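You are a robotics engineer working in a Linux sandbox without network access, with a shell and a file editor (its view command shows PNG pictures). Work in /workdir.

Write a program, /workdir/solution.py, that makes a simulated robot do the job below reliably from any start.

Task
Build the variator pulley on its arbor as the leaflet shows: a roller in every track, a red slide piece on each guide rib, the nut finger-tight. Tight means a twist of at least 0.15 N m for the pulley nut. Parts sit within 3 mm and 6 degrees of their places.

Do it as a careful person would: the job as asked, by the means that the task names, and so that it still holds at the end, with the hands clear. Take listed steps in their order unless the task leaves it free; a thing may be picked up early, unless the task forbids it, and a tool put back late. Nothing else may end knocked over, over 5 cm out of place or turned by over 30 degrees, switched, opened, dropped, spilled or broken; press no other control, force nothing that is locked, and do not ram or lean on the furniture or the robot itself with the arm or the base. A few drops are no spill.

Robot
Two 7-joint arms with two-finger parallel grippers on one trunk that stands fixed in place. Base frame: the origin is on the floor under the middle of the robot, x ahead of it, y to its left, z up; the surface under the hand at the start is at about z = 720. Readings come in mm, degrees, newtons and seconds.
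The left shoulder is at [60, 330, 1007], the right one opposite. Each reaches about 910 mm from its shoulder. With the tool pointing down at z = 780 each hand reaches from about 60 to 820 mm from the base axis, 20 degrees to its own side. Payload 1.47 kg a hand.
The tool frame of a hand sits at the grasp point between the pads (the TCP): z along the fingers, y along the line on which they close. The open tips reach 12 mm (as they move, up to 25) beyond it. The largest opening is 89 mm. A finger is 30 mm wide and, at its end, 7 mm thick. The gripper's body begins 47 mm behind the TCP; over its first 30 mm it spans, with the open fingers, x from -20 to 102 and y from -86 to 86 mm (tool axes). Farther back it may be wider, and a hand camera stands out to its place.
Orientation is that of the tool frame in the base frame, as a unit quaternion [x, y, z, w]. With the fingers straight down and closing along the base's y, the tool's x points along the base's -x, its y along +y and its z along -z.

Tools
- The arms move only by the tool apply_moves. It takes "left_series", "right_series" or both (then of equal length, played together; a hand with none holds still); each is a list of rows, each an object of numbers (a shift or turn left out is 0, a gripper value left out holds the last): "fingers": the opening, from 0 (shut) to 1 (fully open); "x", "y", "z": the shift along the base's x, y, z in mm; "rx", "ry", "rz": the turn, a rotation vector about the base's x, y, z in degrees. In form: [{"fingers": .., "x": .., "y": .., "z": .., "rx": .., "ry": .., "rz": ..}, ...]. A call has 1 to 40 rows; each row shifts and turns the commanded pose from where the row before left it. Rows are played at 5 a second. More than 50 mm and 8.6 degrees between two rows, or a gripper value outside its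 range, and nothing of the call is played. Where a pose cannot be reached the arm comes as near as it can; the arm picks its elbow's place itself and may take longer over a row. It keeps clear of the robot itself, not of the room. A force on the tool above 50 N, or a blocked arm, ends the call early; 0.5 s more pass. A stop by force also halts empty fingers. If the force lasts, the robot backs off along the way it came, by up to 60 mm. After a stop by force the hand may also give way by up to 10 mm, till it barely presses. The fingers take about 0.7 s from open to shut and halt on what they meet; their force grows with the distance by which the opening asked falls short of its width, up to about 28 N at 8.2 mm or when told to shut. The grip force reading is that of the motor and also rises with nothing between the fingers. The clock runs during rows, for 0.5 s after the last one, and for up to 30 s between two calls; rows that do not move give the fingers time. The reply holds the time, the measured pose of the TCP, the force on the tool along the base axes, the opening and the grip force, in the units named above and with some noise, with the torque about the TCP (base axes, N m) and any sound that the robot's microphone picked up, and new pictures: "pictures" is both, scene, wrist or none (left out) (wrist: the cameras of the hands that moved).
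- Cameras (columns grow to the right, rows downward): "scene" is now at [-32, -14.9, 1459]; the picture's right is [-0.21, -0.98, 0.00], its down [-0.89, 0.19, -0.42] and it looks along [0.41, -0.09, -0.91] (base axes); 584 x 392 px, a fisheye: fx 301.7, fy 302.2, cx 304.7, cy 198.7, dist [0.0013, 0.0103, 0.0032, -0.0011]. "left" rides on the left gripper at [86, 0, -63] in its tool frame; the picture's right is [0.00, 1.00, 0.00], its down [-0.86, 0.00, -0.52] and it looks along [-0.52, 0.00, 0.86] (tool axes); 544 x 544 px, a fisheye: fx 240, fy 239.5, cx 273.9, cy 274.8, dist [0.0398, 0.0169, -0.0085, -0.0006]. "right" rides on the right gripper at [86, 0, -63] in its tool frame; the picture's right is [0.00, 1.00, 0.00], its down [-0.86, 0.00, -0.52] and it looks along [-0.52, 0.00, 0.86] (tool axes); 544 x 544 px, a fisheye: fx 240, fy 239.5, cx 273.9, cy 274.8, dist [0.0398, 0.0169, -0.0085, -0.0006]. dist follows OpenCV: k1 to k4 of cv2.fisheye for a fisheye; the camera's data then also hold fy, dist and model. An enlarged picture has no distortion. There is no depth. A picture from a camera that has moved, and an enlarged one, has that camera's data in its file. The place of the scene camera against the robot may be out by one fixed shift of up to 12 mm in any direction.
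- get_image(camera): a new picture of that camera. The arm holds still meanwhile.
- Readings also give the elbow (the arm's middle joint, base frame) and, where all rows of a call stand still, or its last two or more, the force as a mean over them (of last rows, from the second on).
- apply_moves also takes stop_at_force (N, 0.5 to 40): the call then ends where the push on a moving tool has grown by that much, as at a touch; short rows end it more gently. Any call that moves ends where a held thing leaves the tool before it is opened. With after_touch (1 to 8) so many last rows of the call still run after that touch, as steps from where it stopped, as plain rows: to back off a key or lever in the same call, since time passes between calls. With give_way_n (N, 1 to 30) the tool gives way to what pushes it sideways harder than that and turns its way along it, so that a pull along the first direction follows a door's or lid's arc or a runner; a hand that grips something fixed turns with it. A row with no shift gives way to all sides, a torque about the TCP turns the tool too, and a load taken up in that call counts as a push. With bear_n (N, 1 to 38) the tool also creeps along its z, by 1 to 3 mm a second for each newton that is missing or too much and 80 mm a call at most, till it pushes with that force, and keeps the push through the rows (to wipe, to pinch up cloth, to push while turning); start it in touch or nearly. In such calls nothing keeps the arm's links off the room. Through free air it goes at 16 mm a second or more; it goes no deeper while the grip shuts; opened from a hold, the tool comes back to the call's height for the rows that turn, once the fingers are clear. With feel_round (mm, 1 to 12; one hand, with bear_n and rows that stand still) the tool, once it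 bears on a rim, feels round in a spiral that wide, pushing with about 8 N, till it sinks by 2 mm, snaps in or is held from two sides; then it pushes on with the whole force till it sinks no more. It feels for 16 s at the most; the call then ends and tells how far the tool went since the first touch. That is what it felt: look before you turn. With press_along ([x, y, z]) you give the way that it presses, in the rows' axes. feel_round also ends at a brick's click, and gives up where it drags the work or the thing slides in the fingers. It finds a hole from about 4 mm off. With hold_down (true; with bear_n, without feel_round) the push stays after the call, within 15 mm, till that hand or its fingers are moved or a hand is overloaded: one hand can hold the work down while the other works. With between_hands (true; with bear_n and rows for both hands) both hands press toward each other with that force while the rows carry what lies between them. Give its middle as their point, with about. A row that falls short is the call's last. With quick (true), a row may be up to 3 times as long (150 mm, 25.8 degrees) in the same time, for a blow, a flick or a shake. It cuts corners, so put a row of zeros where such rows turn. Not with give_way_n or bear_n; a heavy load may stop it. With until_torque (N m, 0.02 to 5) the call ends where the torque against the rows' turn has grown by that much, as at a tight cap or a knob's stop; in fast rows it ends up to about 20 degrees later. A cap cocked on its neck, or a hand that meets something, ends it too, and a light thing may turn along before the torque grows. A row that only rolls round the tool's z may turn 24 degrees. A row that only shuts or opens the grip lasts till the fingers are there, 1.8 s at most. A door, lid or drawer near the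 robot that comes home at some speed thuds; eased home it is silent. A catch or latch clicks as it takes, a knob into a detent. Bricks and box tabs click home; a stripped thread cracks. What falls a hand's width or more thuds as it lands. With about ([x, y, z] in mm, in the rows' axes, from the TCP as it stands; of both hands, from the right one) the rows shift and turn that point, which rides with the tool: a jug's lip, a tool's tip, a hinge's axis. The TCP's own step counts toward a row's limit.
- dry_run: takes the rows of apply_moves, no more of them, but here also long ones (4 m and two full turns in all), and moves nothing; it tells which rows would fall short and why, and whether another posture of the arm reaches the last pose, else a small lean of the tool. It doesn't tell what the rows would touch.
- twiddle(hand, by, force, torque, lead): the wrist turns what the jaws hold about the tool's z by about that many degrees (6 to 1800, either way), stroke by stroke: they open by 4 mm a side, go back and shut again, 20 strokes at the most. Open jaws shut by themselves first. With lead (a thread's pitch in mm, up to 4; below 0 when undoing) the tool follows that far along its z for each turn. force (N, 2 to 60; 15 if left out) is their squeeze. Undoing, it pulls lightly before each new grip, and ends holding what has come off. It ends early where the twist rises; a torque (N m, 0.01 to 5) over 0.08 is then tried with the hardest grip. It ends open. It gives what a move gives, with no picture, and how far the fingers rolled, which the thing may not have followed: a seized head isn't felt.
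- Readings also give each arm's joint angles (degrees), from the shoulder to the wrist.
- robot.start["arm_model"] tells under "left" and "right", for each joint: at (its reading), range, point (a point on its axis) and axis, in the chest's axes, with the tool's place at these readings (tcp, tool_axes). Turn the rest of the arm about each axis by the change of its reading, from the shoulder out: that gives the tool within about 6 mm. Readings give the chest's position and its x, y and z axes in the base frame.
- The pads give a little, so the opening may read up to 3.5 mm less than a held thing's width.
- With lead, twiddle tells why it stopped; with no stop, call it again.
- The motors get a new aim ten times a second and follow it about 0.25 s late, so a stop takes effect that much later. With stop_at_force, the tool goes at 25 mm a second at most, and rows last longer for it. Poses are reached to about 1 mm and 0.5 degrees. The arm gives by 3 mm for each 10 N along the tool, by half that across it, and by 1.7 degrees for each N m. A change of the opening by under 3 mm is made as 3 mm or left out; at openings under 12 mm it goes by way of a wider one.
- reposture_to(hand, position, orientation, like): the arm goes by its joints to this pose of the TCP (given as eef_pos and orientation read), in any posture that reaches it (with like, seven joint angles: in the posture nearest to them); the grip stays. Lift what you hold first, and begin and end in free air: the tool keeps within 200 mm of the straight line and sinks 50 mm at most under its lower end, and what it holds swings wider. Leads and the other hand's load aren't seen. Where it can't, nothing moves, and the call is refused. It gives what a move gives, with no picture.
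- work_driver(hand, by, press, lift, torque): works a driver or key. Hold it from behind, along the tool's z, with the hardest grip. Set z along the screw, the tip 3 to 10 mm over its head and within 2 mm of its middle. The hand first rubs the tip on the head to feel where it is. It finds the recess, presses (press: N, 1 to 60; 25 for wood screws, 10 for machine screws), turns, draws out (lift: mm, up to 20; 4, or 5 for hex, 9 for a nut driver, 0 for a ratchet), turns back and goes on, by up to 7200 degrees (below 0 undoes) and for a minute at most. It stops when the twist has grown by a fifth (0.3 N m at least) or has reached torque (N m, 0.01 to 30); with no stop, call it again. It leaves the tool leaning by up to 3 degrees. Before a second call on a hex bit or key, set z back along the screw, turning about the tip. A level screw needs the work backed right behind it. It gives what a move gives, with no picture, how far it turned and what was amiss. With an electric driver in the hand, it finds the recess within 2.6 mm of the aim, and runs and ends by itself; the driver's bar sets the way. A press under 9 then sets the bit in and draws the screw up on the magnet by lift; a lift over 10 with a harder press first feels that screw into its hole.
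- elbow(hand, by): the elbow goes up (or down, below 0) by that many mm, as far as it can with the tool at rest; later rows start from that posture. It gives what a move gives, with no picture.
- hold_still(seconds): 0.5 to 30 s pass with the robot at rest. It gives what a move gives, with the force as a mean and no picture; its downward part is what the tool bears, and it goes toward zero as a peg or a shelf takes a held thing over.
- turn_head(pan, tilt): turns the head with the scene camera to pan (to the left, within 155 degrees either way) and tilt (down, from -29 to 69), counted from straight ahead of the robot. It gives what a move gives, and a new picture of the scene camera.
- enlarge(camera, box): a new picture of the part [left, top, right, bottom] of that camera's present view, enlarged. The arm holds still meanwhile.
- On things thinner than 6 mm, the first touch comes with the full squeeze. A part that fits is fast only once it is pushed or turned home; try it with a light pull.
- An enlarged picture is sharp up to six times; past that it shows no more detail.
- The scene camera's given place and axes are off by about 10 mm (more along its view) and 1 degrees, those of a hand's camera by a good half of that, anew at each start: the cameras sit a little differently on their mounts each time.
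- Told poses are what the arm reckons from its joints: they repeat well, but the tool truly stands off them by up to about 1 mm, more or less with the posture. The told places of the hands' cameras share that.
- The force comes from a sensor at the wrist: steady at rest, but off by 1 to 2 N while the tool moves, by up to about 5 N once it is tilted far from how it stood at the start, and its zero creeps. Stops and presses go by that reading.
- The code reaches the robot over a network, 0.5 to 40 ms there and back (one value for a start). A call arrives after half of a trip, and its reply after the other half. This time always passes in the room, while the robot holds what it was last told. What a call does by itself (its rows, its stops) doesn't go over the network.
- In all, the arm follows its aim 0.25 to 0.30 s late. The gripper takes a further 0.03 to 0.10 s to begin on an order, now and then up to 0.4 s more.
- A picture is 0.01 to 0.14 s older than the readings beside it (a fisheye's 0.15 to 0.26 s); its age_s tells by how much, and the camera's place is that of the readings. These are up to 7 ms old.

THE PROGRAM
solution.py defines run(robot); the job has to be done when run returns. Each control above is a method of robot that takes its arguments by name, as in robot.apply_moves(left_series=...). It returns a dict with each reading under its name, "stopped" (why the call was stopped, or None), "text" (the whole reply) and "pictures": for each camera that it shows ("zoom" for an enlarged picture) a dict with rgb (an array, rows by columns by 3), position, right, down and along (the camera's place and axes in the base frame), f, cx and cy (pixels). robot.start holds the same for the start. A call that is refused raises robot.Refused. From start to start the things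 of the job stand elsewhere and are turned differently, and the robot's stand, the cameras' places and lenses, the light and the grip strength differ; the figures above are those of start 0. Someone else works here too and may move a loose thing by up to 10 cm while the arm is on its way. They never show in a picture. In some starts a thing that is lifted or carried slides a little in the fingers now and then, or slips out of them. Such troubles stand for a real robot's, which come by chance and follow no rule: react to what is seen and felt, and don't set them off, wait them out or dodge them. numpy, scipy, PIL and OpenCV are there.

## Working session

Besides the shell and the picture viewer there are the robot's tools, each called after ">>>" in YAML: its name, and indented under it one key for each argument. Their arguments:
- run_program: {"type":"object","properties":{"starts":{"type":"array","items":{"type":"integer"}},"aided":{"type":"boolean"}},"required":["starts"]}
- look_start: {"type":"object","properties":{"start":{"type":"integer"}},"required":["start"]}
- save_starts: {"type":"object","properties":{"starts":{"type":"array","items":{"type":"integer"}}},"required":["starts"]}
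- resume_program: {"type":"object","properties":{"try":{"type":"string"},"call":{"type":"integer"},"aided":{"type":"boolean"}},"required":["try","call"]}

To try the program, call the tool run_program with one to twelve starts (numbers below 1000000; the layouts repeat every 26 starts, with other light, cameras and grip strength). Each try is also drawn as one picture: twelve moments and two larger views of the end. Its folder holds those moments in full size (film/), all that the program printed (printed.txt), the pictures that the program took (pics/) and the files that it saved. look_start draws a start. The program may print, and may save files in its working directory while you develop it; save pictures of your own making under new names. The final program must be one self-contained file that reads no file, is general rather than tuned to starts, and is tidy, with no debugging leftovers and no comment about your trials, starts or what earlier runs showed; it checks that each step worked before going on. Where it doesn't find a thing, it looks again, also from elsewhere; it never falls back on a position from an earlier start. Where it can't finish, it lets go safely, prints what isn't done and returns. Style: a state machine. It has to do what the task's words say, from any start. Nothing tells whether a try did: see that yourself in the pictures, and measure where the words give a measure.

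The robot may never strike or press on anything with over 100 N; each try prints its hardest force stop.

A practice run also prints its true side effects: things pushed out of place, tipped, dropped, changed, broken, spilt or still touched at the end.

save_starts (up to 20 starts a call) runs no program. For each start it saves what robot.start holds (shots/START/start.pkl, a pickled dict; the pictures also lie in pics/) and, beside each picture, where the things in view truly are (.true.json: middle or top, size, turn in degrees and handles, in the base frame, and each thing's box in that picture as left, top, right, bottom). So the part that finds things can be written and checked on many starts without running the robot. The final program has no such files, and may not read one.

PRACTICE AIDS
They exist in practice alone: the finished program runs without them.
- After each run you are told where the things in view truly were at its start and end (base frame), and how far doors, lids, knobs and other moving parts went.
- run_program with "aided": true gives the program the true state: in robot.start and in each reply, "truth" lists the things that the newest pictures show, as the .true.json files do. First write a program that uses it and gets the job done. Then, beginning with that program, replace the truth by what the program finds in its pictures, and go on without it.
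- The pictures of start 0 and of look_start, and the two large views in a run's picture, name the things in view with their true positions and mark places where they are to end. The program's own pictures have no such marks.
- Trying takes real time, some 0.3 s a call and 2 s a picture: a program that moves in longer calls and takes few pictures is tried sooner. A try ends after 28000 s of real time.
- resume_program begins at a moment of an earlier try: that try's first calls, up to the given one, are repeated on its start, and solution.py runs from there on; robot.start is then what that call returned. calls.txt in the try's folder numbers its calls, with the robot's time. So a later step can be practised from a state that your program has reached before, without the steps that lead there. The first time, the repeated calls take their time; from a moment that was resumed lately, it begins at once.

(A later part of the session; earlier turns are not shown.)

```bash
cd /workdir/dev/src; cat 50_job* 60_run*
```

```text
# ---------------------------------------------------------------- the job

PATIENCE, MOST_STEPS = 10, 300
EASY_REACH = 672.0
PECKS = [np.eye(4), np.eye(4), *[shift(0.6 * way) for way in (Y, -Y, X, -X)], turn(1.5 * Z), turn(-1.5 * Z),
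         *[shift(1.2 * heading(a)) for a in (45, 225, 135, 315)]]


class Missing(Trouble):
    """The whole bench was searched in vain."""


class State(Enum):
    PREPARE = auto()
    SURVEY = auto()
    CHOOSE = auto()
    DRAW_ARBOR = auto()
    PLAN = auto()
    NUDGE = auto()
    PICK = auto()
    SET_DOWN = auto()
    AIM = auto()
    INSERT = auto()
    TIGHTEN = auto()
    CHECK = auto()
    RECOVER = auto()
    WITHDRAW = auto()
    DONE = auto()


class Job:
    """The state machine: each state is the method of its name, which returns the next state.

    stage is the state in which the work goes on after a recovery.
    """

    def __init__(self, robot):
        self.robot, self.bench = robot, Bench()
        self.arms = [Arm(robot, "left"), Arm(robot, "right")]
        self.arm, self.carry = self.arms[0], None
        self.state = self.stage = State.PREPARE
        self.troubles = self.steps = 0
        self.jammed = False

    def step(self):
        """Runs one state. Whatever goes wrong in it, the next thing is to get the hand clear."""
        state = self.state
        try:
            self.state = getattr(self, state.name.lower())()
        except Exception as trouble:
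            print(f"{state.name.lower()}: {trouble}")
            self.troubles += {Missing: 4, Knock: 3}.get(type(trouble), 1)
            self.bench.berth += 12 * isinstance(trouble, Knock)
            self.state = State.DONE if state is State.WITHDRAW else State.RECOVER
        self.steps += 1
        if self.state is not State.DONE and (self.troubles > PATIENCE or self.steps > MOST_STEPS):
            self.state = State.WITHDRAW

    @property
    def seat(self):
        return next((seat for seat in SEATS if seat not in self.bench.built), None)

    # ---- states

    def prepare(self):
        for arm in sorted(self.arms, key=lambda arm: -abs(arm.pose[1, 3])):
            arm.reposture(arm.posture(arm.home))
            arm.go(arm.home, opening=FULL_OPENING)
            arm.calibrate()
        self.stage = State.SURVEY
        return State.SURVEY

    def survey(self):
        self.glance()
        board = self.find(ROLLER_BOARD)
        self.find(PULLEY_BOARD)
        self.find(ARBOR)
        for tile in ((85, 70, 8), (-95, 70, 8), (-95, -80, 8), (85, -80, 8)):
            self.scan(place(board.pose, tile))
        self.stage = State.PLAN
        return State.CHOOSE

    def choose(self):
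        if self.seat is None:
            return State.WITHDRAW
        arbor = self.bench.one(ARBOR) or self.find(ARBOR)
        far = min(apart(arbor.middle, arm.shoulder) for arm in self.arms) > EASY_REACH + 13
        return State.DRAW_ARBOR if far else self.stage

    def draw_arbor(self):
        """Slides the arbor by its shaft to where a hand can stand upright over it."""
        arbor = self.find(ARBOR)
        arm, relief = self.arm, self.bench.relief()
        outwards = unit((arbor.middle - arm.shoulder) * [1, 1, 0])
        pick = Choices([arm], self.bench.relief(without=arbor), SHAFT_GRIPS, arbor.pose @ np.array(spins(ROUND))).best(arm)
        self.grasp(pick, SHAFT_GRIPS, relief)
        arm.go(shift((EASY_REACH - apart(arbor.middle, arm.shoulder) - 4) * outwards) @ arm.pose, step=5)
        arm.go(shift(4 * outwards) @ arm.pose)
        self.let_go(40)
        arbor.pose = shift((origin(arm.pose) - origin(pick)) * [1, 1, 0]) @ arbor.pose
        self.find(ARBOR)
        return State.CHOOSE

    def plan(self):
        """Finds the next part and a way to carry it, unless it has already come to rest in a seat."""
        bench, thing = self.bench, self.find(self.seat.kind)
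        for seat in [self.seat] if self.seat.on_shaft else SEATS:
            if seat.kind is thing.kind and seat not in bench.built and bench.sits(seat, thing):
                bench.book(seat, thing)
                return State.CHOOSE
        arms = sorted(self.arms, key=lambda arm: arm is not self.arm)
        self.carry = plan_carry(bench, arms, thing, self.seat, self.troubles)
        if self.carry and self.carry.arm is not self.arm:
            thing = self.examine(thing.kind, thing.middle, self.carry.arm)
            if thing is None:
                bench.leads.append(Lead(self.seat.kind.colour, self.carry.thing.middle, np.inf))
                raise Trouble(f"the {self.arm.name} hand does not see the {self.seat.kind.name}")
            self.carry = plan_carry(bench, [self.arm], thing, self.seat, self.troubles)
        return State.PICK if self.carry else State.NUDGE

    def nudge(self):
        """Pushes a part that cannot be taken as it lies."""
        bench, thing = self.bench, self.find(self.seat.kind)
        arm, (first, last) = self.arm, plan_nudge(bench, self.arm, thing)
        self.approach(first, 0, bench.relief())
        arm.feel(last, 4)
        self.rise()
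        self.troubles += 1
        return State.CHOOSE

    def pick(self):
        arm, carry = self.arm, self.carry
        self.grasp(carry.pick, carry.grips, self.bench.relief())
        carry.in_hand = inverse(arm.pose) @ carry.thing.pose
        carry.in_hand[1, 3] = (inverse(carry.pick) @ carry.thing.pose)[1, 3]
        self.bench.things.remove(carry.thing)
        self.rise()
        self.check_grip(carry.grips)
        return State.AIM if carry.to_seat else State.SET_DOWN

    def set_down(self):
        if not self.line_up([]):
            return State.SET_DOWN
        self.arm.go(raised(self.carry.put, 25), raised(self.carry.put, 7))
        self.lay_down(12)
        return State.CHOOSE

    def aim(self):
        """Measures the seat and the part in the hand. A big part hides the seat, so that is seen from the side first."""
        bench, arm, carry = self.bench, self.arm, self.carry
        middle = bench.one(ARBOR).middle
        if carry.thing.kind.big or angle(carry.put[:3, 2], -Z) > 25:
            views = self.views_of(middle, 230, 95, (0,))
        else:
            self.hover_over_put()
            views = [self.look([middle], 85)]
        if not bench.track_assembly(views):
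            self.find(ARBOR)
            self.replan_put()
        elif self.line_up(views):
            return State.INSERT if carry.to_seat else State.SET_DOWN
        return State.AIM if carry.to_seat else State.SET_DOWN

    def insert(self):
        arm, carry, seat = self.arm, self.carry, self.seat
        target = self.bench.seat_pose(seat)
        frame = at(turn(azimuth(target[:, 0]) * Z), origin(target))
        entry = height = seat.entry - ((carry.put @ carry.in_hand)[2, 3] - target[2, 3])
        arm.go(raised(carry.put, entry + 12))
        for peck in PECKS:
            put = frame @ peck @ inverse(frame) @ carry.put
            goal = raised(put, -1.5)
            arm.go(raised(put, height + 4), step=8)
            if arm.feel(goal, 3) and seat.on_shaft and 2 < arm.pose[2, 3] - put[2, 3] < entry + 2:
                if arm.pose[2, 3] - put[2, 3] > entry - 6:
                    arm.feel_round()
                else:
                    arm.feel(goal, 8)
            height = arm.pose[2, 3] - put[2, 3]
            if height < min(2, entry / 3):
                if seat.kind is PLATE:
                    self.square_up()
                self.stage = State.TIGHTEN if seat.kind is NUT else State.CHECK
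                self.let_go(carry.grips.opening)
                return State.CHOOSE
            arm.go(raised(put, height + 8), step=8)
        raise Trouble(f"the {seat.kind.name} does not go in")

    def tighten(self):
        """Turns the nut down by its flats. One that has jammed is first turned back to find the thread's start."""
        self.take_turn(self.handiest(self.bench.one(ARBOR).middle))
        nut, _ = self.sight()
        arm, bench = self.arm, self.bench
        pose, relief = bench.upright_on_shaft(nut.pose), bench.relief()
        if distance(pose, nut.pose) > 2.5 or angle(nut.pose[:3, 2], Z) > 10:
            self.stage = State.PLAN
            bench.things.insert(0, nut)
            raise Trouble("the nut does not sit on the thread")
        hold = Choices([arm], relief, TURNING_GRIPS, NUT.alike(pose)).best(arm)
        self.grasp(hold, TURNING_GRIPS, relief)
        for by in [-240] * self.jammed + [540] * 6:
            sunk, tight = arm.twiddle(by)
            if tight and by > 0:
                self.stage, self.jammed = State.CHECK, False
                self.let_go(40)
                return State.CHECK
            hold = raised(hold, -sunk)
            arm.go(tool_pose(origin(hold), spin_and_lean(arm.pose)[0]))
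        self.jammed = True
        raise Trouble("the nut has not come tight")

    def check(self):
        bench, seat = self.bench, self.seat
        thing, views = self.sight()
        self.stage = State.PLAN
        if not bench.sits(seat, thing):
            if seat.kind is NUT:
                self.stage, self.jammed = State.TIGHTEN, True
            else:
                bench.things.insert(0, thing)
            off, askew = bench.misfit(seat, thing.pose)
            raise Trouble(f"the {seat.kind.name} is {off:.1f} mm and {askew:.0f} degrees off its place")
        bench.book(seat, thing)
        if not seat.on_shaft:
            bench.audit(views)
        self.troubles = 0
        return State.CHOOSE

    def recover(self):
        """Gets the hand clear. A part that is still held is aimed anew or set down; a lost one is looked for."""
        arm, carry = self.arm, self.carry
        arm.aim = arm.pose
        if self.holding and not self.gripped(carry.grips):
            point = np.r_[(arm.pose @ carry.in_hand)[:2, 3], TABLE + 12]
            self.let_go(FULL_OPENING if arm.pose[2, 3] > CRUISE - 5 else carry.grips.opening)
            self.bench.leads.append(Lead(carry.thing.kind.colour, point, np.inf))
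            self.scan(point)
        elif self.holding and carry.to_seat:
            carry.to_seat = self.troubles % 2 == 1 and self.bench.one(ARBOR) is not None
            self.rise()
            self.replan_put()
            return State.AIM if carry.to_seat else State.SET_DOWN
        else:
            self.lay_down(arm.pose[2, 3] - TABLE)
        return self.stage if self.stage in (State.PREPARE, State.SURVEY) else State.CHOOSE

    def withdraw(self):
        self.lay_down(self.arm.pose[2, 3] - TABLE)
        self.arm.travel(self.arm.home, self.bench.relief())
        return State.DONE

    # ---- looking

    def take_turn(self, arm):
        """One arm works while the other waits at the side."""
        if arm is not self.arm:
            self.arm.travel(self.arm.home, self.bench.relief())
            self.arm = arm

    def handiest(self, point):
        """The arm to work at a point: the one that holds a part, or else the one nearest to it and to the arbor."""
        def cost(arm):
            arbor = self.bench.one(ARBOR)
            aloof = arbor is not None and apart(arbor.middle, arm.shoulder) > EASY_REACH + 25
            return max(apart(point, arm.shoulder), 770 * aloof, 680) + 5 * (arm is not self.arm)

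        return self.arm if self.holding else min(self.arms, key=cost)

    def look(self, points, margin):
        view = self.arm.look(points, margin)
        view.load = Thing(self.carry.thing.kind, self.carry.in_hand) if self.holding else None
        return view

    def views_of(self, point, far, margin, sides, twist=0):
        """Pictures of a point from angles to either side, with the hand turned by about the twist."""
        arm, relief, views = self.arm, self.bench.relief(), []
        ahead = -0.05 if self.holding and self.carry.thing.kind.big else 0.36
        spin = spin_and_lean(self.carry.put if self.holding else arm.pose)[0] + twist + 70 * self.troubles
        if not self.holding and arm.opening < FULL_OPENING - 5:
            arm.grip(FULL_OPENING)
        for pose in arm.vantages(point, far, ahead, sides, relief, spin):
            arm.travel(pose, relief)
            arm.rest_for()
            views.append(self.look([point], margin))
        return views

    def sight(self):
        """The part that was let go last as it lies at its seat, and the pictures that show it."""
        bench, seat, views = self.bench, self.seat, []
        for twist in (0, 90):
            views += self.views_of(place(bench.one(ARBOR).pose, (0, 0, 65)), 215, 70, (-20, 20), twist)
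            if not bench.track_assembly(views):
                self.find(ARBOR)
                raise Trouble("the arbor has been moved")
            thing = bench.sight(seat, views)
            if thing.score > CERTAIN and bench.sits(seat, thing):
                break
        if thing.score < SURE:
            self.stage = State.PLAN
            bench.leads.append(Lead(seat.kind.colour, thing.middle, np.inf))
            raise Trouble(f"the {seat.kind.name} is not to be seen in its place")
        return thing, views

    def glance(self):
        """Leads on the big things, from the head."""
        lens = self.robot.turn_head(pan=0, tilt=50)["pictures"]["scene"]
        pixels = fisheye_pixels(lens, place(inverse(told_pose(lens)), lattice([380, 950], [-600, 0, 600], [TABLE])))
        frame = np.r_[pixels.min(0), pixels.max(0)].round().astype(int).tolist()
        view = View(self.robot.enlarge(camera="scene", box=frame)["pictures"]["zoom"], np.eye(4))
        view.grey = grey_of([view])
        self.bench.note_leads(view, (ARBOR, ROLLER_BOARD), np.array([400, 0, TABLE]), 560)

    def scan(self, point):
        self.take_turn(self.handiest(point))
        for view in self.views_of(point, 330, 115, (0,)):
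            self.bench.note_leads(view, BIG_THINGS + SMALL_PARTS, point, 125)

    def examine(self, kind, point, arm=None, thorough=False):
        """Looks closely at a point from two sides, and from two more in doubt. Returns the thing of that kind there, if any."""
        self.take_turn(arm or self.handiest(point))
        size, views = kind.shape.radius, []
        for twist in (0, 90):
            views += self.views_of(point, 200 + 1.1 * size, 45 + 0.8 * size, (-20, 20), twist)
            score = self.bench.study(views, kind, point, thorough)
            if score > (SURE if kind.level else CERTAIN) or score < LIKELY and not thorough:
                break
        if views and kind.colour == "wood":
            self.bench.note_leads(views[0], (PULLEY, PLATE), point, 190)
        near = [thing for thing in self.bench.things if thing.kind is kind and thing.near(point)]
        return min(near, key=lambda thing: apart(thing.middle, point), default=None)

    def find(self, kind):
        """A thing of that kind, freshly seen: where one was lost or known, else where one was glimpsed, else anywhere."""
        bench, nooks = self.bench, self.bench.nooks()
        tiles = lattice([340, 500, 660, 820], spread(640, 160), [TABLE + 8])
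        tiles = sorted(tiles, key=lambda tile: -apart(tile, origin(self.arm.pose)))
        for _ in range(80):
            leads = [lead for lead in bench.leads if lead.colour == kind.colour]
            if bench.one(kind) and all(lead.likeness < np.inf for lead in leads):
                thing = self.examine(kind, bench.one(kind).middle)
            elif leads:
                lead = max(leads, key=bench.promise)
                bench.leads.remove(lead)
                thing = self.examine(kind, lead.point)
            elif nooks and not kind.level:
                thing = self.examine(kind, nooks.pop(), thorough=True)
            elif tiles:
                self.scan(tiles.pop())
                continue
            else:
                break
            if thing:
                return thing
        raise Missing(f"no {kind.name} is to be found")

    # ---- handling

    @property
    def holding(self):
        return self.carry is not None and self.carry.in_hand is not None

    def approach(self, pose, opening, relief):
        """Brings the fingers down to a pose. Returns whether they touch something there."""
        arm = self.arm
        if pose is None:
            raise Trouble("the hand cannot get there")
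        arm.travel(arm.hover(pose), relief)
        arm.go(backed(pose, 40), backed(pose, 24), opening=opening, step=25)
        met = arm.feel(pose, 4, step=3)
        if distance(arm.pose, pose) > 3:
            raise Trouble("a finger met something on the way down")
        return met

    def grasp(self, pose, grips, relief):
        touching = self.approach(pose, grips.opening, relief)
        if grips.grazing and (touching or self.arm.feel(raised(pose, -4), 2, step=0.5)):
            self.arm.play([raised(self.arm.aim, -2)])
        self.arm.grip(0)
        self.check_grip(grips)

    def gripped(self, grips):
        return -3.6 < self.arm.opening - grips.width < 1.5 and self.arm.squeeze > 8

    def check_grip(self, grips):
        if not self.gripped(grips):
            raise Trouble(f"the fingers stand {self.arm.opening} mm apart instead of {grips.width}")

    def rise(self):
        arm = self.arm
        if arm.pose[2, 3] < CRUISE - 5:
            high = arm.hover(arm.aim)
            arm.go(raised(arm.aim, 25) if self.holding else backed(arm.aim, 25), step=9)
            arm.go(arm.over(arm.aim, 35) if high is None else high)

    def let_go(self, opening):
        self.carry = None
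        self.arm.grip(opening)
        self.rise()

    def lay_down(self, depth):
        """Lowers a held part until it touches, by that depth at most, and lets go."""
        arm, carry = self.arm, self.carry
        if self.holding and self.gripped(carry.grips):
            arm.feel(raised(arm.aim, -depth), 2, step=1 if depth < 20 else 4)
            self.bench.things.insert(0, Thing(carry.thing.kind, arm.pose @ carry.in_hand))
        self.let_go(arm.opening + 7)

    def square_up(self):
        """The pulley spins freely; if it has, the plate that is still held turns it back to stand as in the leaflet."""
        arm, bench = self.arm, self.bench
        drift = wrap(azimuth((inverse(PULLEY_SEAT.pose) @ bench.pulley_on_arbor)[:, 0]), 120)
        goal = turn_about(bench.one(ARBOR).middle, -drift * Z) @ arm.aim
        if abs(drift) > 3.5 and arm.follow(arm.joints, [goal]) is not None:
            arm.go(goal)
            bench.pulley_on_arbor = turn(-drift * Z) @ bench.pulley_on_arbor

    def replan_put(self):
        """Chooses where to put the held part as it now sits in the hand: its seat, a free spot or where it lay."""
        arm, carry, relief = self.arm, self.carry, self.bench.relief()
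        grips = Grips(carry.grips.width, inverse(carry.in_hand)[None], np.zeros(1))
        kind = carry.thing.kind
        targets = self.bench.targets(carry.thing, self.seat if carry.to_seat else None, relief)
        for carry.to_seat, poses, fall in itertools.chain(targets, [(False, kind.alike(carry.thing.pose), 20)]):
            on_bench = not carry.to_seat
            put = Choices([arm], relief, grips, poses, fall + 3 * on_bench, on_bench and not kind.big).best(arm)
            if put is not None:
                carry.put = put
                return
        raise Trouble(f"there is no way to put the {kind.name} down")

    def hover_over_put(self):
        arm = self.arm
        high = arm.hover(self.carry.put)
        if distance(arm.pose, high) > 2 or len(waypoints(arm.pose, high)) > 1:
            arm.travel(high, self.bench.relief(), step=25)
            arm.rest_for()
        self.check_grip(self.carry.grips)

    def line_up(self, views):
        """Hovers over the place for the held part and measures its grip. Returns whether it can go down from there."""
        arm, carry, kind = self.arm, self.carry, self.carry.thing.kind
        self.hover_over_put()
        points = [place(arm.pose @ carry.in_hand, kind.shape.middle)]
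        if carry.to_seat:
            points.append(origin(self.bench.seat_pose(self.seat)) + self.seat.entry * Z)
        view = arm.look(points, kind.shape.radius + 6)
        view.load = Thing(kind, *pose_in_hand(kind, carry.in_hand, view))
        if view.load.score > LIKELY:
            carry.in_hand = view.load.pose
        elif carry.to_seat:
            raise Trouble(f"the {kind.name} is not to be made out between the fingers")
        if carry.to_seat:
            self.bench.track_assembly([*views, view])
        self.replan_put()
        return len(waypoints(arm.pose, at(carry.put, origin(arm.pose)))) < 3 and apart(origin(arm.pose), origin(carry.put)) < 45
def run(robot):
    job = Job(robot)
    while job.state is not State.DONE:
        job.step()
    missing = [seat.kind.name for seat in SEATS if seat not in job.bench.built]
    print("Not fitted: " + ", ".join(missing) if missing else "The pulley is built and its nut is tight.")
```

```bash
cd /workdir/dev/src; cat 35_bench* 27_find* 28_relief*
```

```text
# ---------------------------------------------------------------- what is known of the bench

LIKELY, SURE, CERTAIN = 0.22, 0.3, 0.42


@dataclass(eq=False)
class Lead:
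    """A place where something of a colour was glimpsed."""

    colour: str
    point: np.ndarray
    likeness: float


class Bench:
    """The loose things as they were last seen, the leads on others, and the seats that are filled.

    berth is the extra room that is left to the surroundings.
    """

    def __init__(self):
        self.things, self.leads, self.built = [], [], []
        self.pulley_on_arbor, self.berth = None, 0

    def one(self, kind):
        return next((thing for thing in self.things if thing.kind is kind), None)

    def seat_pose(self, seat):
        arbor, pulley = self.one(ARBOR).pose, self.pulley_on_arbor
        if seat.kind is PULLEY and pulley is not None:
            return arbor @ pulley
        if seat.kind is PLATE:
            pulley = at(turn(azimuth(pulley[:, 0]) * Z), (origin(PULLEY_SEAT.pose) + origin(pulley)) / 2)
        return (arbor @ pulley if seat.carrier is PULLEY else arbor) @ seat.pose

    def fitted(self):
        return [Thing(seat.kind, self.seat_pose(seat)) for seat in self.built if self.one(ARBOR)]

    def relief(self, without=None):
        solids = [(thing.kind.shape, thing.pose) for thing in self.things + self.fitted() if thing is not without]
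        board = self.one(ROLLER_BOARD)
        return Relief(solids + [(SURROUNDINGS, board.pose @ shift(self.berth * (Y + Z - X)))] if board else solids)

    def screens(self, kind):
        """What may hide some of a thing of this kind."""
        return [(thing.kind.shape, thing.pose) for thing in [t for t in self.things if t.kind.big] + self.fitted()
                if thing.kind is not kind]

    def free_spot(self, relief):
        """A bare place in front of the boards that both arms reach."""
        points = place(self.one(ROLLER_BOARD).pose, lattice(np.arange(-260, -150, 15), spread(500, 15), [0]))
        points = points[np.argsort(apart(points, (470, 0, 0)))]
        room = cv2.distanceTransform(np.uint8(relief.heights <= TABLE), cv2.DIST_L2, 3)
        room = room[tuple(np.clip(points[:, :2] - relief.CORNER, 0, np.subtract(relief.SIZE, 1)).astype(int).T)]
        for lead in self.leads:
            room = np.minimum(room, apart(points, lead.point))
        return np.r_[points[np.argmax(np.minimum(room, 90) - 0.25 * apart(points, (470, 0, 0))), :2], TABLE]

    def targets(self, thing, seat, relief):
        """Where a part may be let go, the best first: whether that is its seat, the poses, and how far it may fall.

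        On the bench it goes the right way up or else as it lies; a nut that is upside down goes on its side.
        """
        kind = thing.kind
        if seat:
            yield True, np.concatenate([kind.alike(self.seat_pose(seat) @ shift(offset)) for offset in seat.offsets]), seat.fall
        righted = turn(90 * Y * (kind is ROLLER or kind is NUT and thing.pose[2, 2] < -0.7))
        spot = self.free_spot(relief)
        for lying in (righted, at(thing.pose, 0)):
            on_spot = shift(spot - Z * place(lying, kind.shape.corners)[:, 2].min())
            turns = spins(max(12 // kind.folds, 1), 360 / kind.folds) if abs(lying[2, 2]) > 0.9 else spins(7)
            yield False, np.concatenate([kind.alike(on_spot @ spin @ lying) for spin in turns]), 12 if kind is NUT else 0.5

    def note_leads(self, view, kinds, centre, radius):
        """Notes what a view shows of things that are not known yet."""
        relief = self.relief()
        for kind in {kind.colour: kind for kind in kinds}.values():
            for spot, likeness in spots(kind, [view], centre, radius):
                point = spot if kind.level else relief.first_touch(origin(view.pose), spot)
                known = [lead.point for lead in self.leads if lead.colour == kind.colour]
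                known += [thing.middle for thing in self.things if thing.kind.colour == kind.colour]
                if not self.explained(kind, spot, view) and all(apart(point, other) > 1.2 * kind.shape.radius for other in known):
                    self.leads.append(Lead(kind.colour, point, likeness))

    def promise(self, lead):
        """How worth following a lead is: the things of the job lie on or near the boards and the arbor."""
        away = min((apart(lead.point, thing.middle) for thing in self.things if thing.kind.level), default=0)
        return math.log(lead.likeness) - max(away - 130, 0) / 150

    def explained(self, kind, point, view):
        """Whether what a view shows at a point belongs to the surroundings, to the assembly or to a known thing."""
        eye, board = origin(view.pose), self.one(ROLLER_BOARD)
        if board and SURROUNDINGS.hides(place(inverse(board.pose), eye), place(inverse(board.pose), [point]))[0]:
            return True
        owners = [(thing, 0.8) for thing in self.fitted() if thing.kind is kind]
        owners += [(thing, 0.6 if thing.kind is ARBOR else 1.1) for thing in self.things + self.fitted()
                   if kind.colour == "steel" and thing.kind.colour != "wood"]
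        return any(off_ray(thing.middle, eye, point) < share * thing.kind.shape.radius for thing, share in owners)

    def nooks(self):
        """Points on and around the assembly, where a dropped part is easily overlooked."""
        arbor = self.one(ARBOR)
        return list(place(arbor.pose, [*lattice([-48, 48], [-50, 50], [25]), 70 * Z])) if arbor else []

    def in_arbor_base(self, point):
        arbor = self.one(ARBOR)
        return arbor is not None and (np.abs(place(inverse(arbor.pose), point)) < (65, 70, 14.5)).all()

    def study(self, views, kind, centre, thorough=False):
        """Replaces what was known around a point by what close views of it show. Returns the best score for the kind.

        A thorough study also tries the spots that a known thing would explain.
        """
        radius = 40 + 0.3 * kind.shape.radius
        kinds = [other for other in BIG_THINGS if other.colour == kind.colour] if kind.big else SMALL_PARTS
        colours = {other.colour: other for other in kinds}
        former = [thing for thing in self.things if thing.kind in kinds and apart(thing.middle, centre) < radius - 8]
        self.things = [thing for thing in self.things if thing not in former]
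        self.leads = [lead for lead in self.leads if lead.colour not in colours or apart(lead.point, centre) > radius - 14]
        if len(views) < 2:
            return 0.0
        relief = self.relief()
        found = [match(thing.kind, thing.pose, views, self.screens(thing.kind)) for thing in former if not thing.kind.level]
        for colour, example in colours.items():
            sought = colour == kind.colour
            points = [point for point, _ in spots(example, views, centre, radius)] or [centre.copy()] * sought
            points = sorted(((self.explained(example, point, views[0]), point) for point in points), key=lambda pair: pair[0])
            for explained, point in points[:3]:
                point[2] = max(min(point[2], relief.under(*point[:2], 8) + 14), TABLE + example.blob[0])
                if not explained:
                    found += [locate(other, point, views, self.screens(other)) for other in kinds if other.colour == colour]
                elif thorough and sought:
                    found.append(locate(kind, point, views, self.screens(kind)))
        boards = Relief([(thing.kind.shape, thing.pose) for thing in self.things if thing.kind.colour == "wood"])
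        for thing in sorted(found, key=lambda thing: -thing.score):
            if thing.kind is ARBOR and label_behind(thing.pose, views):
                thing.pose = thing.pose @ turn(180 * Z)
            floor = boards.under(*thing.middle[:2])
            sunken = thing.middle[2] < floor - 5 or thing.kind.colour == "steel" and self.in_arbor_base(thing.middle)
            if thing.score > SURE and not sunken:
                if thing.kind is WASHER and thing.middle[2] < floor + 3.5 and abs(thing.pose[2, 2]) > 0.998:
                    thing.pose = shift(*thing.middle[:2], max(thing.middle[2], floor + 1.1))
                self.admit(thing)
        return max((thing.score for thing in found if thing.kind.colour == kind.colour and thing.near(centre)), default=0.0)

    def admit(self, new):
        """Takes a thing as known, and as the first of its kind, unless another one is in its place."""
        for thing in self.things + self.fitted():
            room = 0.8 * new.kind.shape.radius if thing.kind.colour == new.kind.colour else 6 * (not thing.kind.big and not new.kind.big)
            if np.linalg.norm(new.middle - thing.middle) < room:
                return
        self.things.insert(0, new)
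        self.leads = [lead for lead in self.leads
                      if lead.colour != new.kind.colour or apart(lead.point, new.middle) > 1.3 * new.kind.shape.radius]

    def track_assembly(self, views):
        """Refits the arbor and the pulley on it. Returns whether they are where they were thought to be."""
        arbor = self.one(ARBOR)
        level = at(turn(azimuth(arbor.pose[:, 0]) * Z), origin(arbor.pose))
        pose, score = fit(ARBOR.shape, level, views, self.screens(ARBOR), 4.0, (5, 5, 1, 0.3, 0.3, 5), 700)
        if score < (LIKELY + SURE) / 2:
            return False
        arbor.pose = pose
        if self.pulley_on_arbor is not None:
            screens, pulley = self.screens(PULLEY), pose @ self.pulley_on_arbor
            turned = search(PULLEY.shape, [pulley @ turn(a * Z) for a in spread(56, 2)], np.zeros((1, 3)), views[:1], screens)[0][1]
            pulley, score = max((fit(PULLEY.shape, guess, views, screens, 2.0, (2, 2, 1, 1, 1, 5), 700)
                                 for guess in (pulley, turned)), key=lambda pair: pair[1])
            if score > CERTAIN:
                self.pulley_on_arbor = inverse(pose) @ pulley
        return True

    def sight(self, seat, views):
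        """The best match for a part at or near its seat."""
        kind, screens = seat.kind, self.screens(seat.kind)
        expected = Thing(kind, self.seat_pose(seat))
        thing = best_of(match(kind, expected.pose @ shift(share * seat.offsets[0]), views, screens) for share in (0, 1))
        return thing if thing.score > CERTAIN else best_of([thing, locate(kind, expected.middle, views, screens)])

    def misfit(self, seat, pose):
        """How far a pose is off a seat, in mm and in degrees."""
        expected = self.seat_pose(seat)
        pose = min(seat.kind.alike(pose), key=lambda other: np.abs(other - expected).sum())
        turned = np.linalg.norm(rotation_vector(inverse(pose) @ expected))
        return distance(pose, expected), turned if seat.kind in (SLIDE, PULLEY) else angle(pose[:3, 2], expected[:3, 2])

    def upright_on_shaft(self, pose):
        """The pose set true on the shaft, at its own height and turn."""
        arbor = self.one(ARBOR).pose
        return at(turn(azimuth(pose[:, 0]) * Z), place(arbor, place(inverse(arbor), origin(pose)) * Z))

    def sits(self, seat, thing):
        """The lean of a small round part is hard to measure, and its guide leaves it little once it is home."""
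        return np.less(self.misfit(seat, thing.pose), (2.5, 13 if seat.kind.folds == ROUND else 6)).all()

    def book(self, seat, thing):
        self.built.append(seat)
        self.things = [other for other in self.things if other is not thing]
        if seat.kind is PULLEY:
            self.pulley_on_arbor = inverse(self.one(ARBOR).pose) @ thing.pose

    def audit(self, views):
        """Strikes off the rollers and slide pieces that have left their seats since they were fitted."""
        for seat in [seat for seat in self.built if not seat.on_shaft]:
            if colour_share(seat.kind, self.seat_pose(seat), views, self.screens(seat.kind)) < 0.3:
                self.built.remove(seat)
                self.leads.append(Lead(seat.kind.colour, origin(self.seat_pose(seat)), np.inf))
# ---------------------------------------------------------------- finding things

def tints(rgb):
    """Redness, blueness and brightness on a log scale."""
    level = np.log(cv2.GaussianBlur(rgb, (0, 0), 1.0).astype(np.float32) + 12)
    return np.stack([level[..., 0] - level[..., 1], level[..., 2] - level[..., 1], level[..., 1]], -1)


def grey_of(views):
    """The redness and blueness that a camera gives the concrete of the bench."""
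    values = np.concatenate([tints(view.rgb)[::4, ::4].reshape(-1, 3) for view in views])
    values = values[(values[:, 2] > np.median(values[:, 2])) & (values[:, 2] < 5.45), :2]
    grey = np.array([0.05, -0.07])
    for radius in (0.2, 0.12, 0.08, 0.08):
        near = np.linalg.norm(values - grey, axis=1) < radius
        grey = np.median(values[near], 0) if near.any() else grey
    return grey


def colour_masks(view):
    if "masks" not in view.cache:
        red, blue, bright = np.moveaxis(tints(view.rgb) - [*view.grey, 0], -1, 0)
        neutral = (np.abs(red) < 0.15) & (np.abs(blue) < 0.16)
        view.cache["masks"] = {
            "blue": (blue > 0.36) & (blue + 0.8 * red > 0.12),
            "teal": (red < -0.18) & (blue > 0.05) & (blue + 0.8 * red < 0.08),
            "red": (red > 0.5) & (red + blue > 0.3),
            "orange": (red > 0.24) & (blue < -0.12) & (np.abs(red + blue - 0.08) < 0.18),
            "brass": (blue < -0.42) & (blue + 2.4 * red < -0.12),
            "wood": (blue - red < -0.19) & (red > 0.04) & (red < 0.3) & (blue > -0.45),
            "black": neutral & (bright < np.percentile(bright, 70) - 0.42),
            "steel": neutral}
    return view.cache["masks"]


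def plan_view(view, image, centre, radius):
    """An image of the view redrawn as seen from above on the level of the centre, and the place of each new pixel."""
    side = spread(radius, 1)
    points = (lattice(side, side, [0]) + centre).reshape(len(side), len(side), 3)
    return sample(np.float32(image), view.project(points)), points


def disc_mean(image, radius):
    disc = cv2.getStructuringElement(cv2.MORPH_ELLIPSE, (2 * radius + 1,) * 2).astype(np.float32)
    return cv2.GaussianBlur(cv2.filter2D(image, -1, disc / disc.sum()), (0, 0), radius / 5)


def knots(view, scale):
    """How much sharp edges of all directions gather at each pixel, away from what is coloured."""
    masks = colour_masks(view)
    coloured = np.uint8(masks["blue"] | masks["red"] | masks["brass"] | masks["teal"])
    plain = 1 - cv2.dilate(coloured, np.ones((round(5 * scale) + 2,) * 2))
    clear, doubled = view.crests()
    even, *lopsided = (cv2.GaussianBlur(clear ** 2 * plain * w, (0, 0), 7 * scale) for w in (1, np.cos(doubled), np.sin(doubled)))
    return (even - np.hypot(*lopsided)) * scale * np.minimum(2 * cv2.GaussianBlur(np.float32(masks["steel"]), (0, 0), 5 * scale), 1)


def spots(kind, views, centre, radius):
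    """Where about, near a point, the views show something like the kind: (point, likeness) pairs, the likeliest first.

    One view in four may miss it. A single view cannot tell the height, so the usual one is taken.
    """
    height, size, least = kind.blob
    levels = [TABLE + height] if len(views) < 2 or kind.level else TABLE + np.arange(2, 115, 4)
    plans = []
    for view in views:
        image = knots(view, view.scale(centre)) if kind.colour == "steel" else colour_masks(view)[kind.colour]
        layers = [plan_view(view, image, (*centre[:2], z), radius + size) for z in levels]
        plans.append([plan if kind.colour == "steel" else disc_mean(plan, size) for plan, _ in layers])
    plans = np.sort(np.maximum(plans, 0), 0)[len(views) // 4:]
    likeness = np.prod(plans, 0).ravel() ** (1 / len(plans)) / least
    points, found = np.reshape([points for _, points in layers], (-1, 3)), []
    left = np.nonzero(likeness > 1)[0]
    while len(left) and len(found) < 12:
        best = left[likeness[left].argmax()]
        found.append((points[best], float(likeness[best])))
        for view in views:
            left = left[off_ray(points[left], origin(view.pose), points[best]) > 1.2 * kind.shape.radius]
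    return [(point, value) for point, value in found if apart(point, centre) < radius]


def colour_share(kind, pose, views, screens):
    """How much of what would be seen of a thing shows its colour. Steel is so plain that what is hidden counts against it."""
    hits = [0.5] * 10
    for view in views:
        points = place(pose, kind.shape.specks(place(inverse(pose), origin(view.pose))))
        column, row = view.project(points[in_sight(points, view, screens)]).round().astype(int).T
        hits += [*colour_masks(view)[kind.colour][row, column]] + [0] * (len(points) - len(row)) * (kind.colour == "steel")
    return float(np.mean(hits))


def match(kind, pose, views, screens, *limits):
    """Fits a thing to the views from a pose. Returns it with a score for both its edges and its colour."""
    pose, score = fit(kind.shape, pose, views, screens, *limits)
    if kind is not PULLEY:
        score *= min(0.3 + 1.6 * colour_share(kind, pose, views, screens), 1 if kind.colour == "steel" else 1.5)
    return Thing(kind, pose, score)


def best_of(things):
    return max(things, key=lambda thing: thing.score)


def locate(kind, point, views, screens=()):
    """The best match for a thing whose middle is within some mm of a point."""
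    shape = kind.shape
    reach = max(1.5, shape.radius / 22)
    if kind.level:
        point, loose = np.r_[point[:2], TABLE + shape.middle[2]], (15, 15, 2, 0.3, 0.3, 20)
        wide = lattice(spread(8 * reach, reach), spread(8 * reach, reach), [0])
    else:
        ray, loose = turn(turn_onto(Z, sum(origin(view.pose) - point for view in views))), (5, 5, 5, 20, 20, 20)
        side = spread(15, 1.85) if kind.colour == "steel" else spread((6 if kind.big else 4) * reach, reach)
        wide = place(ray, lattice(side, side, spread(8 * reach, 2 * reach)))

    def best_fit(poses, offsets, count):
        found = search(shape, poses, offsets, views, screens, reach)[:count]
        return best_of(match(kind, pose, views, screens, 1.2 * reach, loose) for _, pose in found)

    thing = best_fit([shift(point) @ rest @ shift(-shape.middle) for rest in kind.rests], wide, 3)
    if kind.twists:
        return best_of([thing, best_fit([thing.pose @ twist for twist in kind.twists], lattice(*[spread(1, 1)] * 3), 4)])
    return thing


def label_behind(pose, views):
    """Whether the label of the arbor's base lies towards the pose's y."""
    lead = 0.0
    for view in views:
        points = lattice(spread(30, 3), [-62, -58, -54, 54, 58, 62], [11.5])
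        points = points[~ARBOR.shape.hides(place(inverse(pose), origin(view.pose)), points)]
        teal = sample(np.float32(colour_masks(view)["teal"]), view.project(place(pose, points))[None])[0]
        lead += ((0.5 - teal) * np.sign(points[:, 1])).sum()
    return lead > 0


def pose_in_hand(kind, expected, view):
    """The pose of a held part in the tool frame, and the quality of that fit. The pads hold it in their plane."""
    view = copy.copy(view)
    view.pose, view.tool = inverse(view.tool) @ view.pose, np.eye(4)
    loose = (2, 0.3, 2, 6, 15, 20 if kind.big else 6)
    swings = [turn_about(origin(expected), a * Y) @ expected for a in spread(32, 8)]
    guesses = [expected, search(kind.shape, swings, lattice(spread(8, 0.8), [0], spread(8, 0.8)), [view], reach=0.8)[0][1]]
    return max((fit(kind.shape, guess, [view], reach=1.5, loose=loose) for guess in guesses), key=lambda pair: pair[1])
# ---------------------------------------------------------------- keeping clear

class Relief:
    """The bench and what stands on it, as heights over a grid of 1 mm."""

    CORNER, SIZE = np.array([100, -800]), (1100, 1600)

    def __init__(self, solids):
        self.heights, self.widened = np.full(self.SIZE, TABLE, np.float32), {}
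        faces = np.concatenate([np.empty((0, 3, 3)), *[place(pose, shape.faces) for shape, pose in solids]])
        tops = faces[..., 2].max(1)
        corners = ((faces[..., :2] - self.CORNER)[..., ::-1] * 8).round().astype(np.int32)
        for i in np.argsort(tops):
            cv2.fillConvexPoly(self.heights, corners[i], max(float(tops[i]), TABLE), shift=3)

    def under(self, x, y, margin=0):
        """The greatest heights within a margin of places."""
        if margin not in self.widened:
            side = 2 * margin + 1
            self.widened[margin] = cv2.dilate(self.heights, cv2.getStructuringElement(cv2.MORPH_ELLIPSE, (side, side)))
        row, column = (np.clip(v + np.float32(0.5 - corner), 0, size - 1).astype(np.int32)
                       for v, corner, size in zip((x, y), self.CORNER, self.SIZE))
        return self.widened[margin][row, column]

    def first_touch(self, eye, point):
        """Where a small thing that is seen towards a point would lie: there, or on something higher before it."""
        ray = np.linspace(point + (eye - point) * 80 / (eye[2] - point[2]), point, 60)
        touches = ray[:, 2] < np.minimum(self.under(ray[:, 0], ray[:, 1]) + 4, TABLE + SHAFT_TOP)
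        return ray[touches.argmax() if touches.any() else -1]

    def gaps(self, poses, points, margin):
        """For each pose, the least height over the relief of points in its frame."""
        points, gaps = np.float32(np.c_[points, np.ones(len(points))]).T, np.empty(len(poses))
        for first in range(0, len(poses), 500):
            x, y, z = (np.float32(poses[first:first + 500])[:, k] @ points for k in range(3))
            gaps[first:first + 500] = (z - self.under(x, y, margin)).min(1)
        return gaps

    def hand_gaps(self, poses, opening, margin=1, least=-5.0):
        """For each tool pose, how far the hand could sink. Gaps under the least are only rough."""
        poses = np.asarray(poses)
        gaps = np.full(len(poses), np.inf)
        for coarse in (5, 1):
            fingers, rest = hand_points(round(opening), coarse)
            open_ = gaps >= least
            gaps[open_] = np.minimum(self.gaps(poses[open_], fingers, margin), self.gaps(poses[open_], rest, margin + 4) - 4)
        return gaps
```

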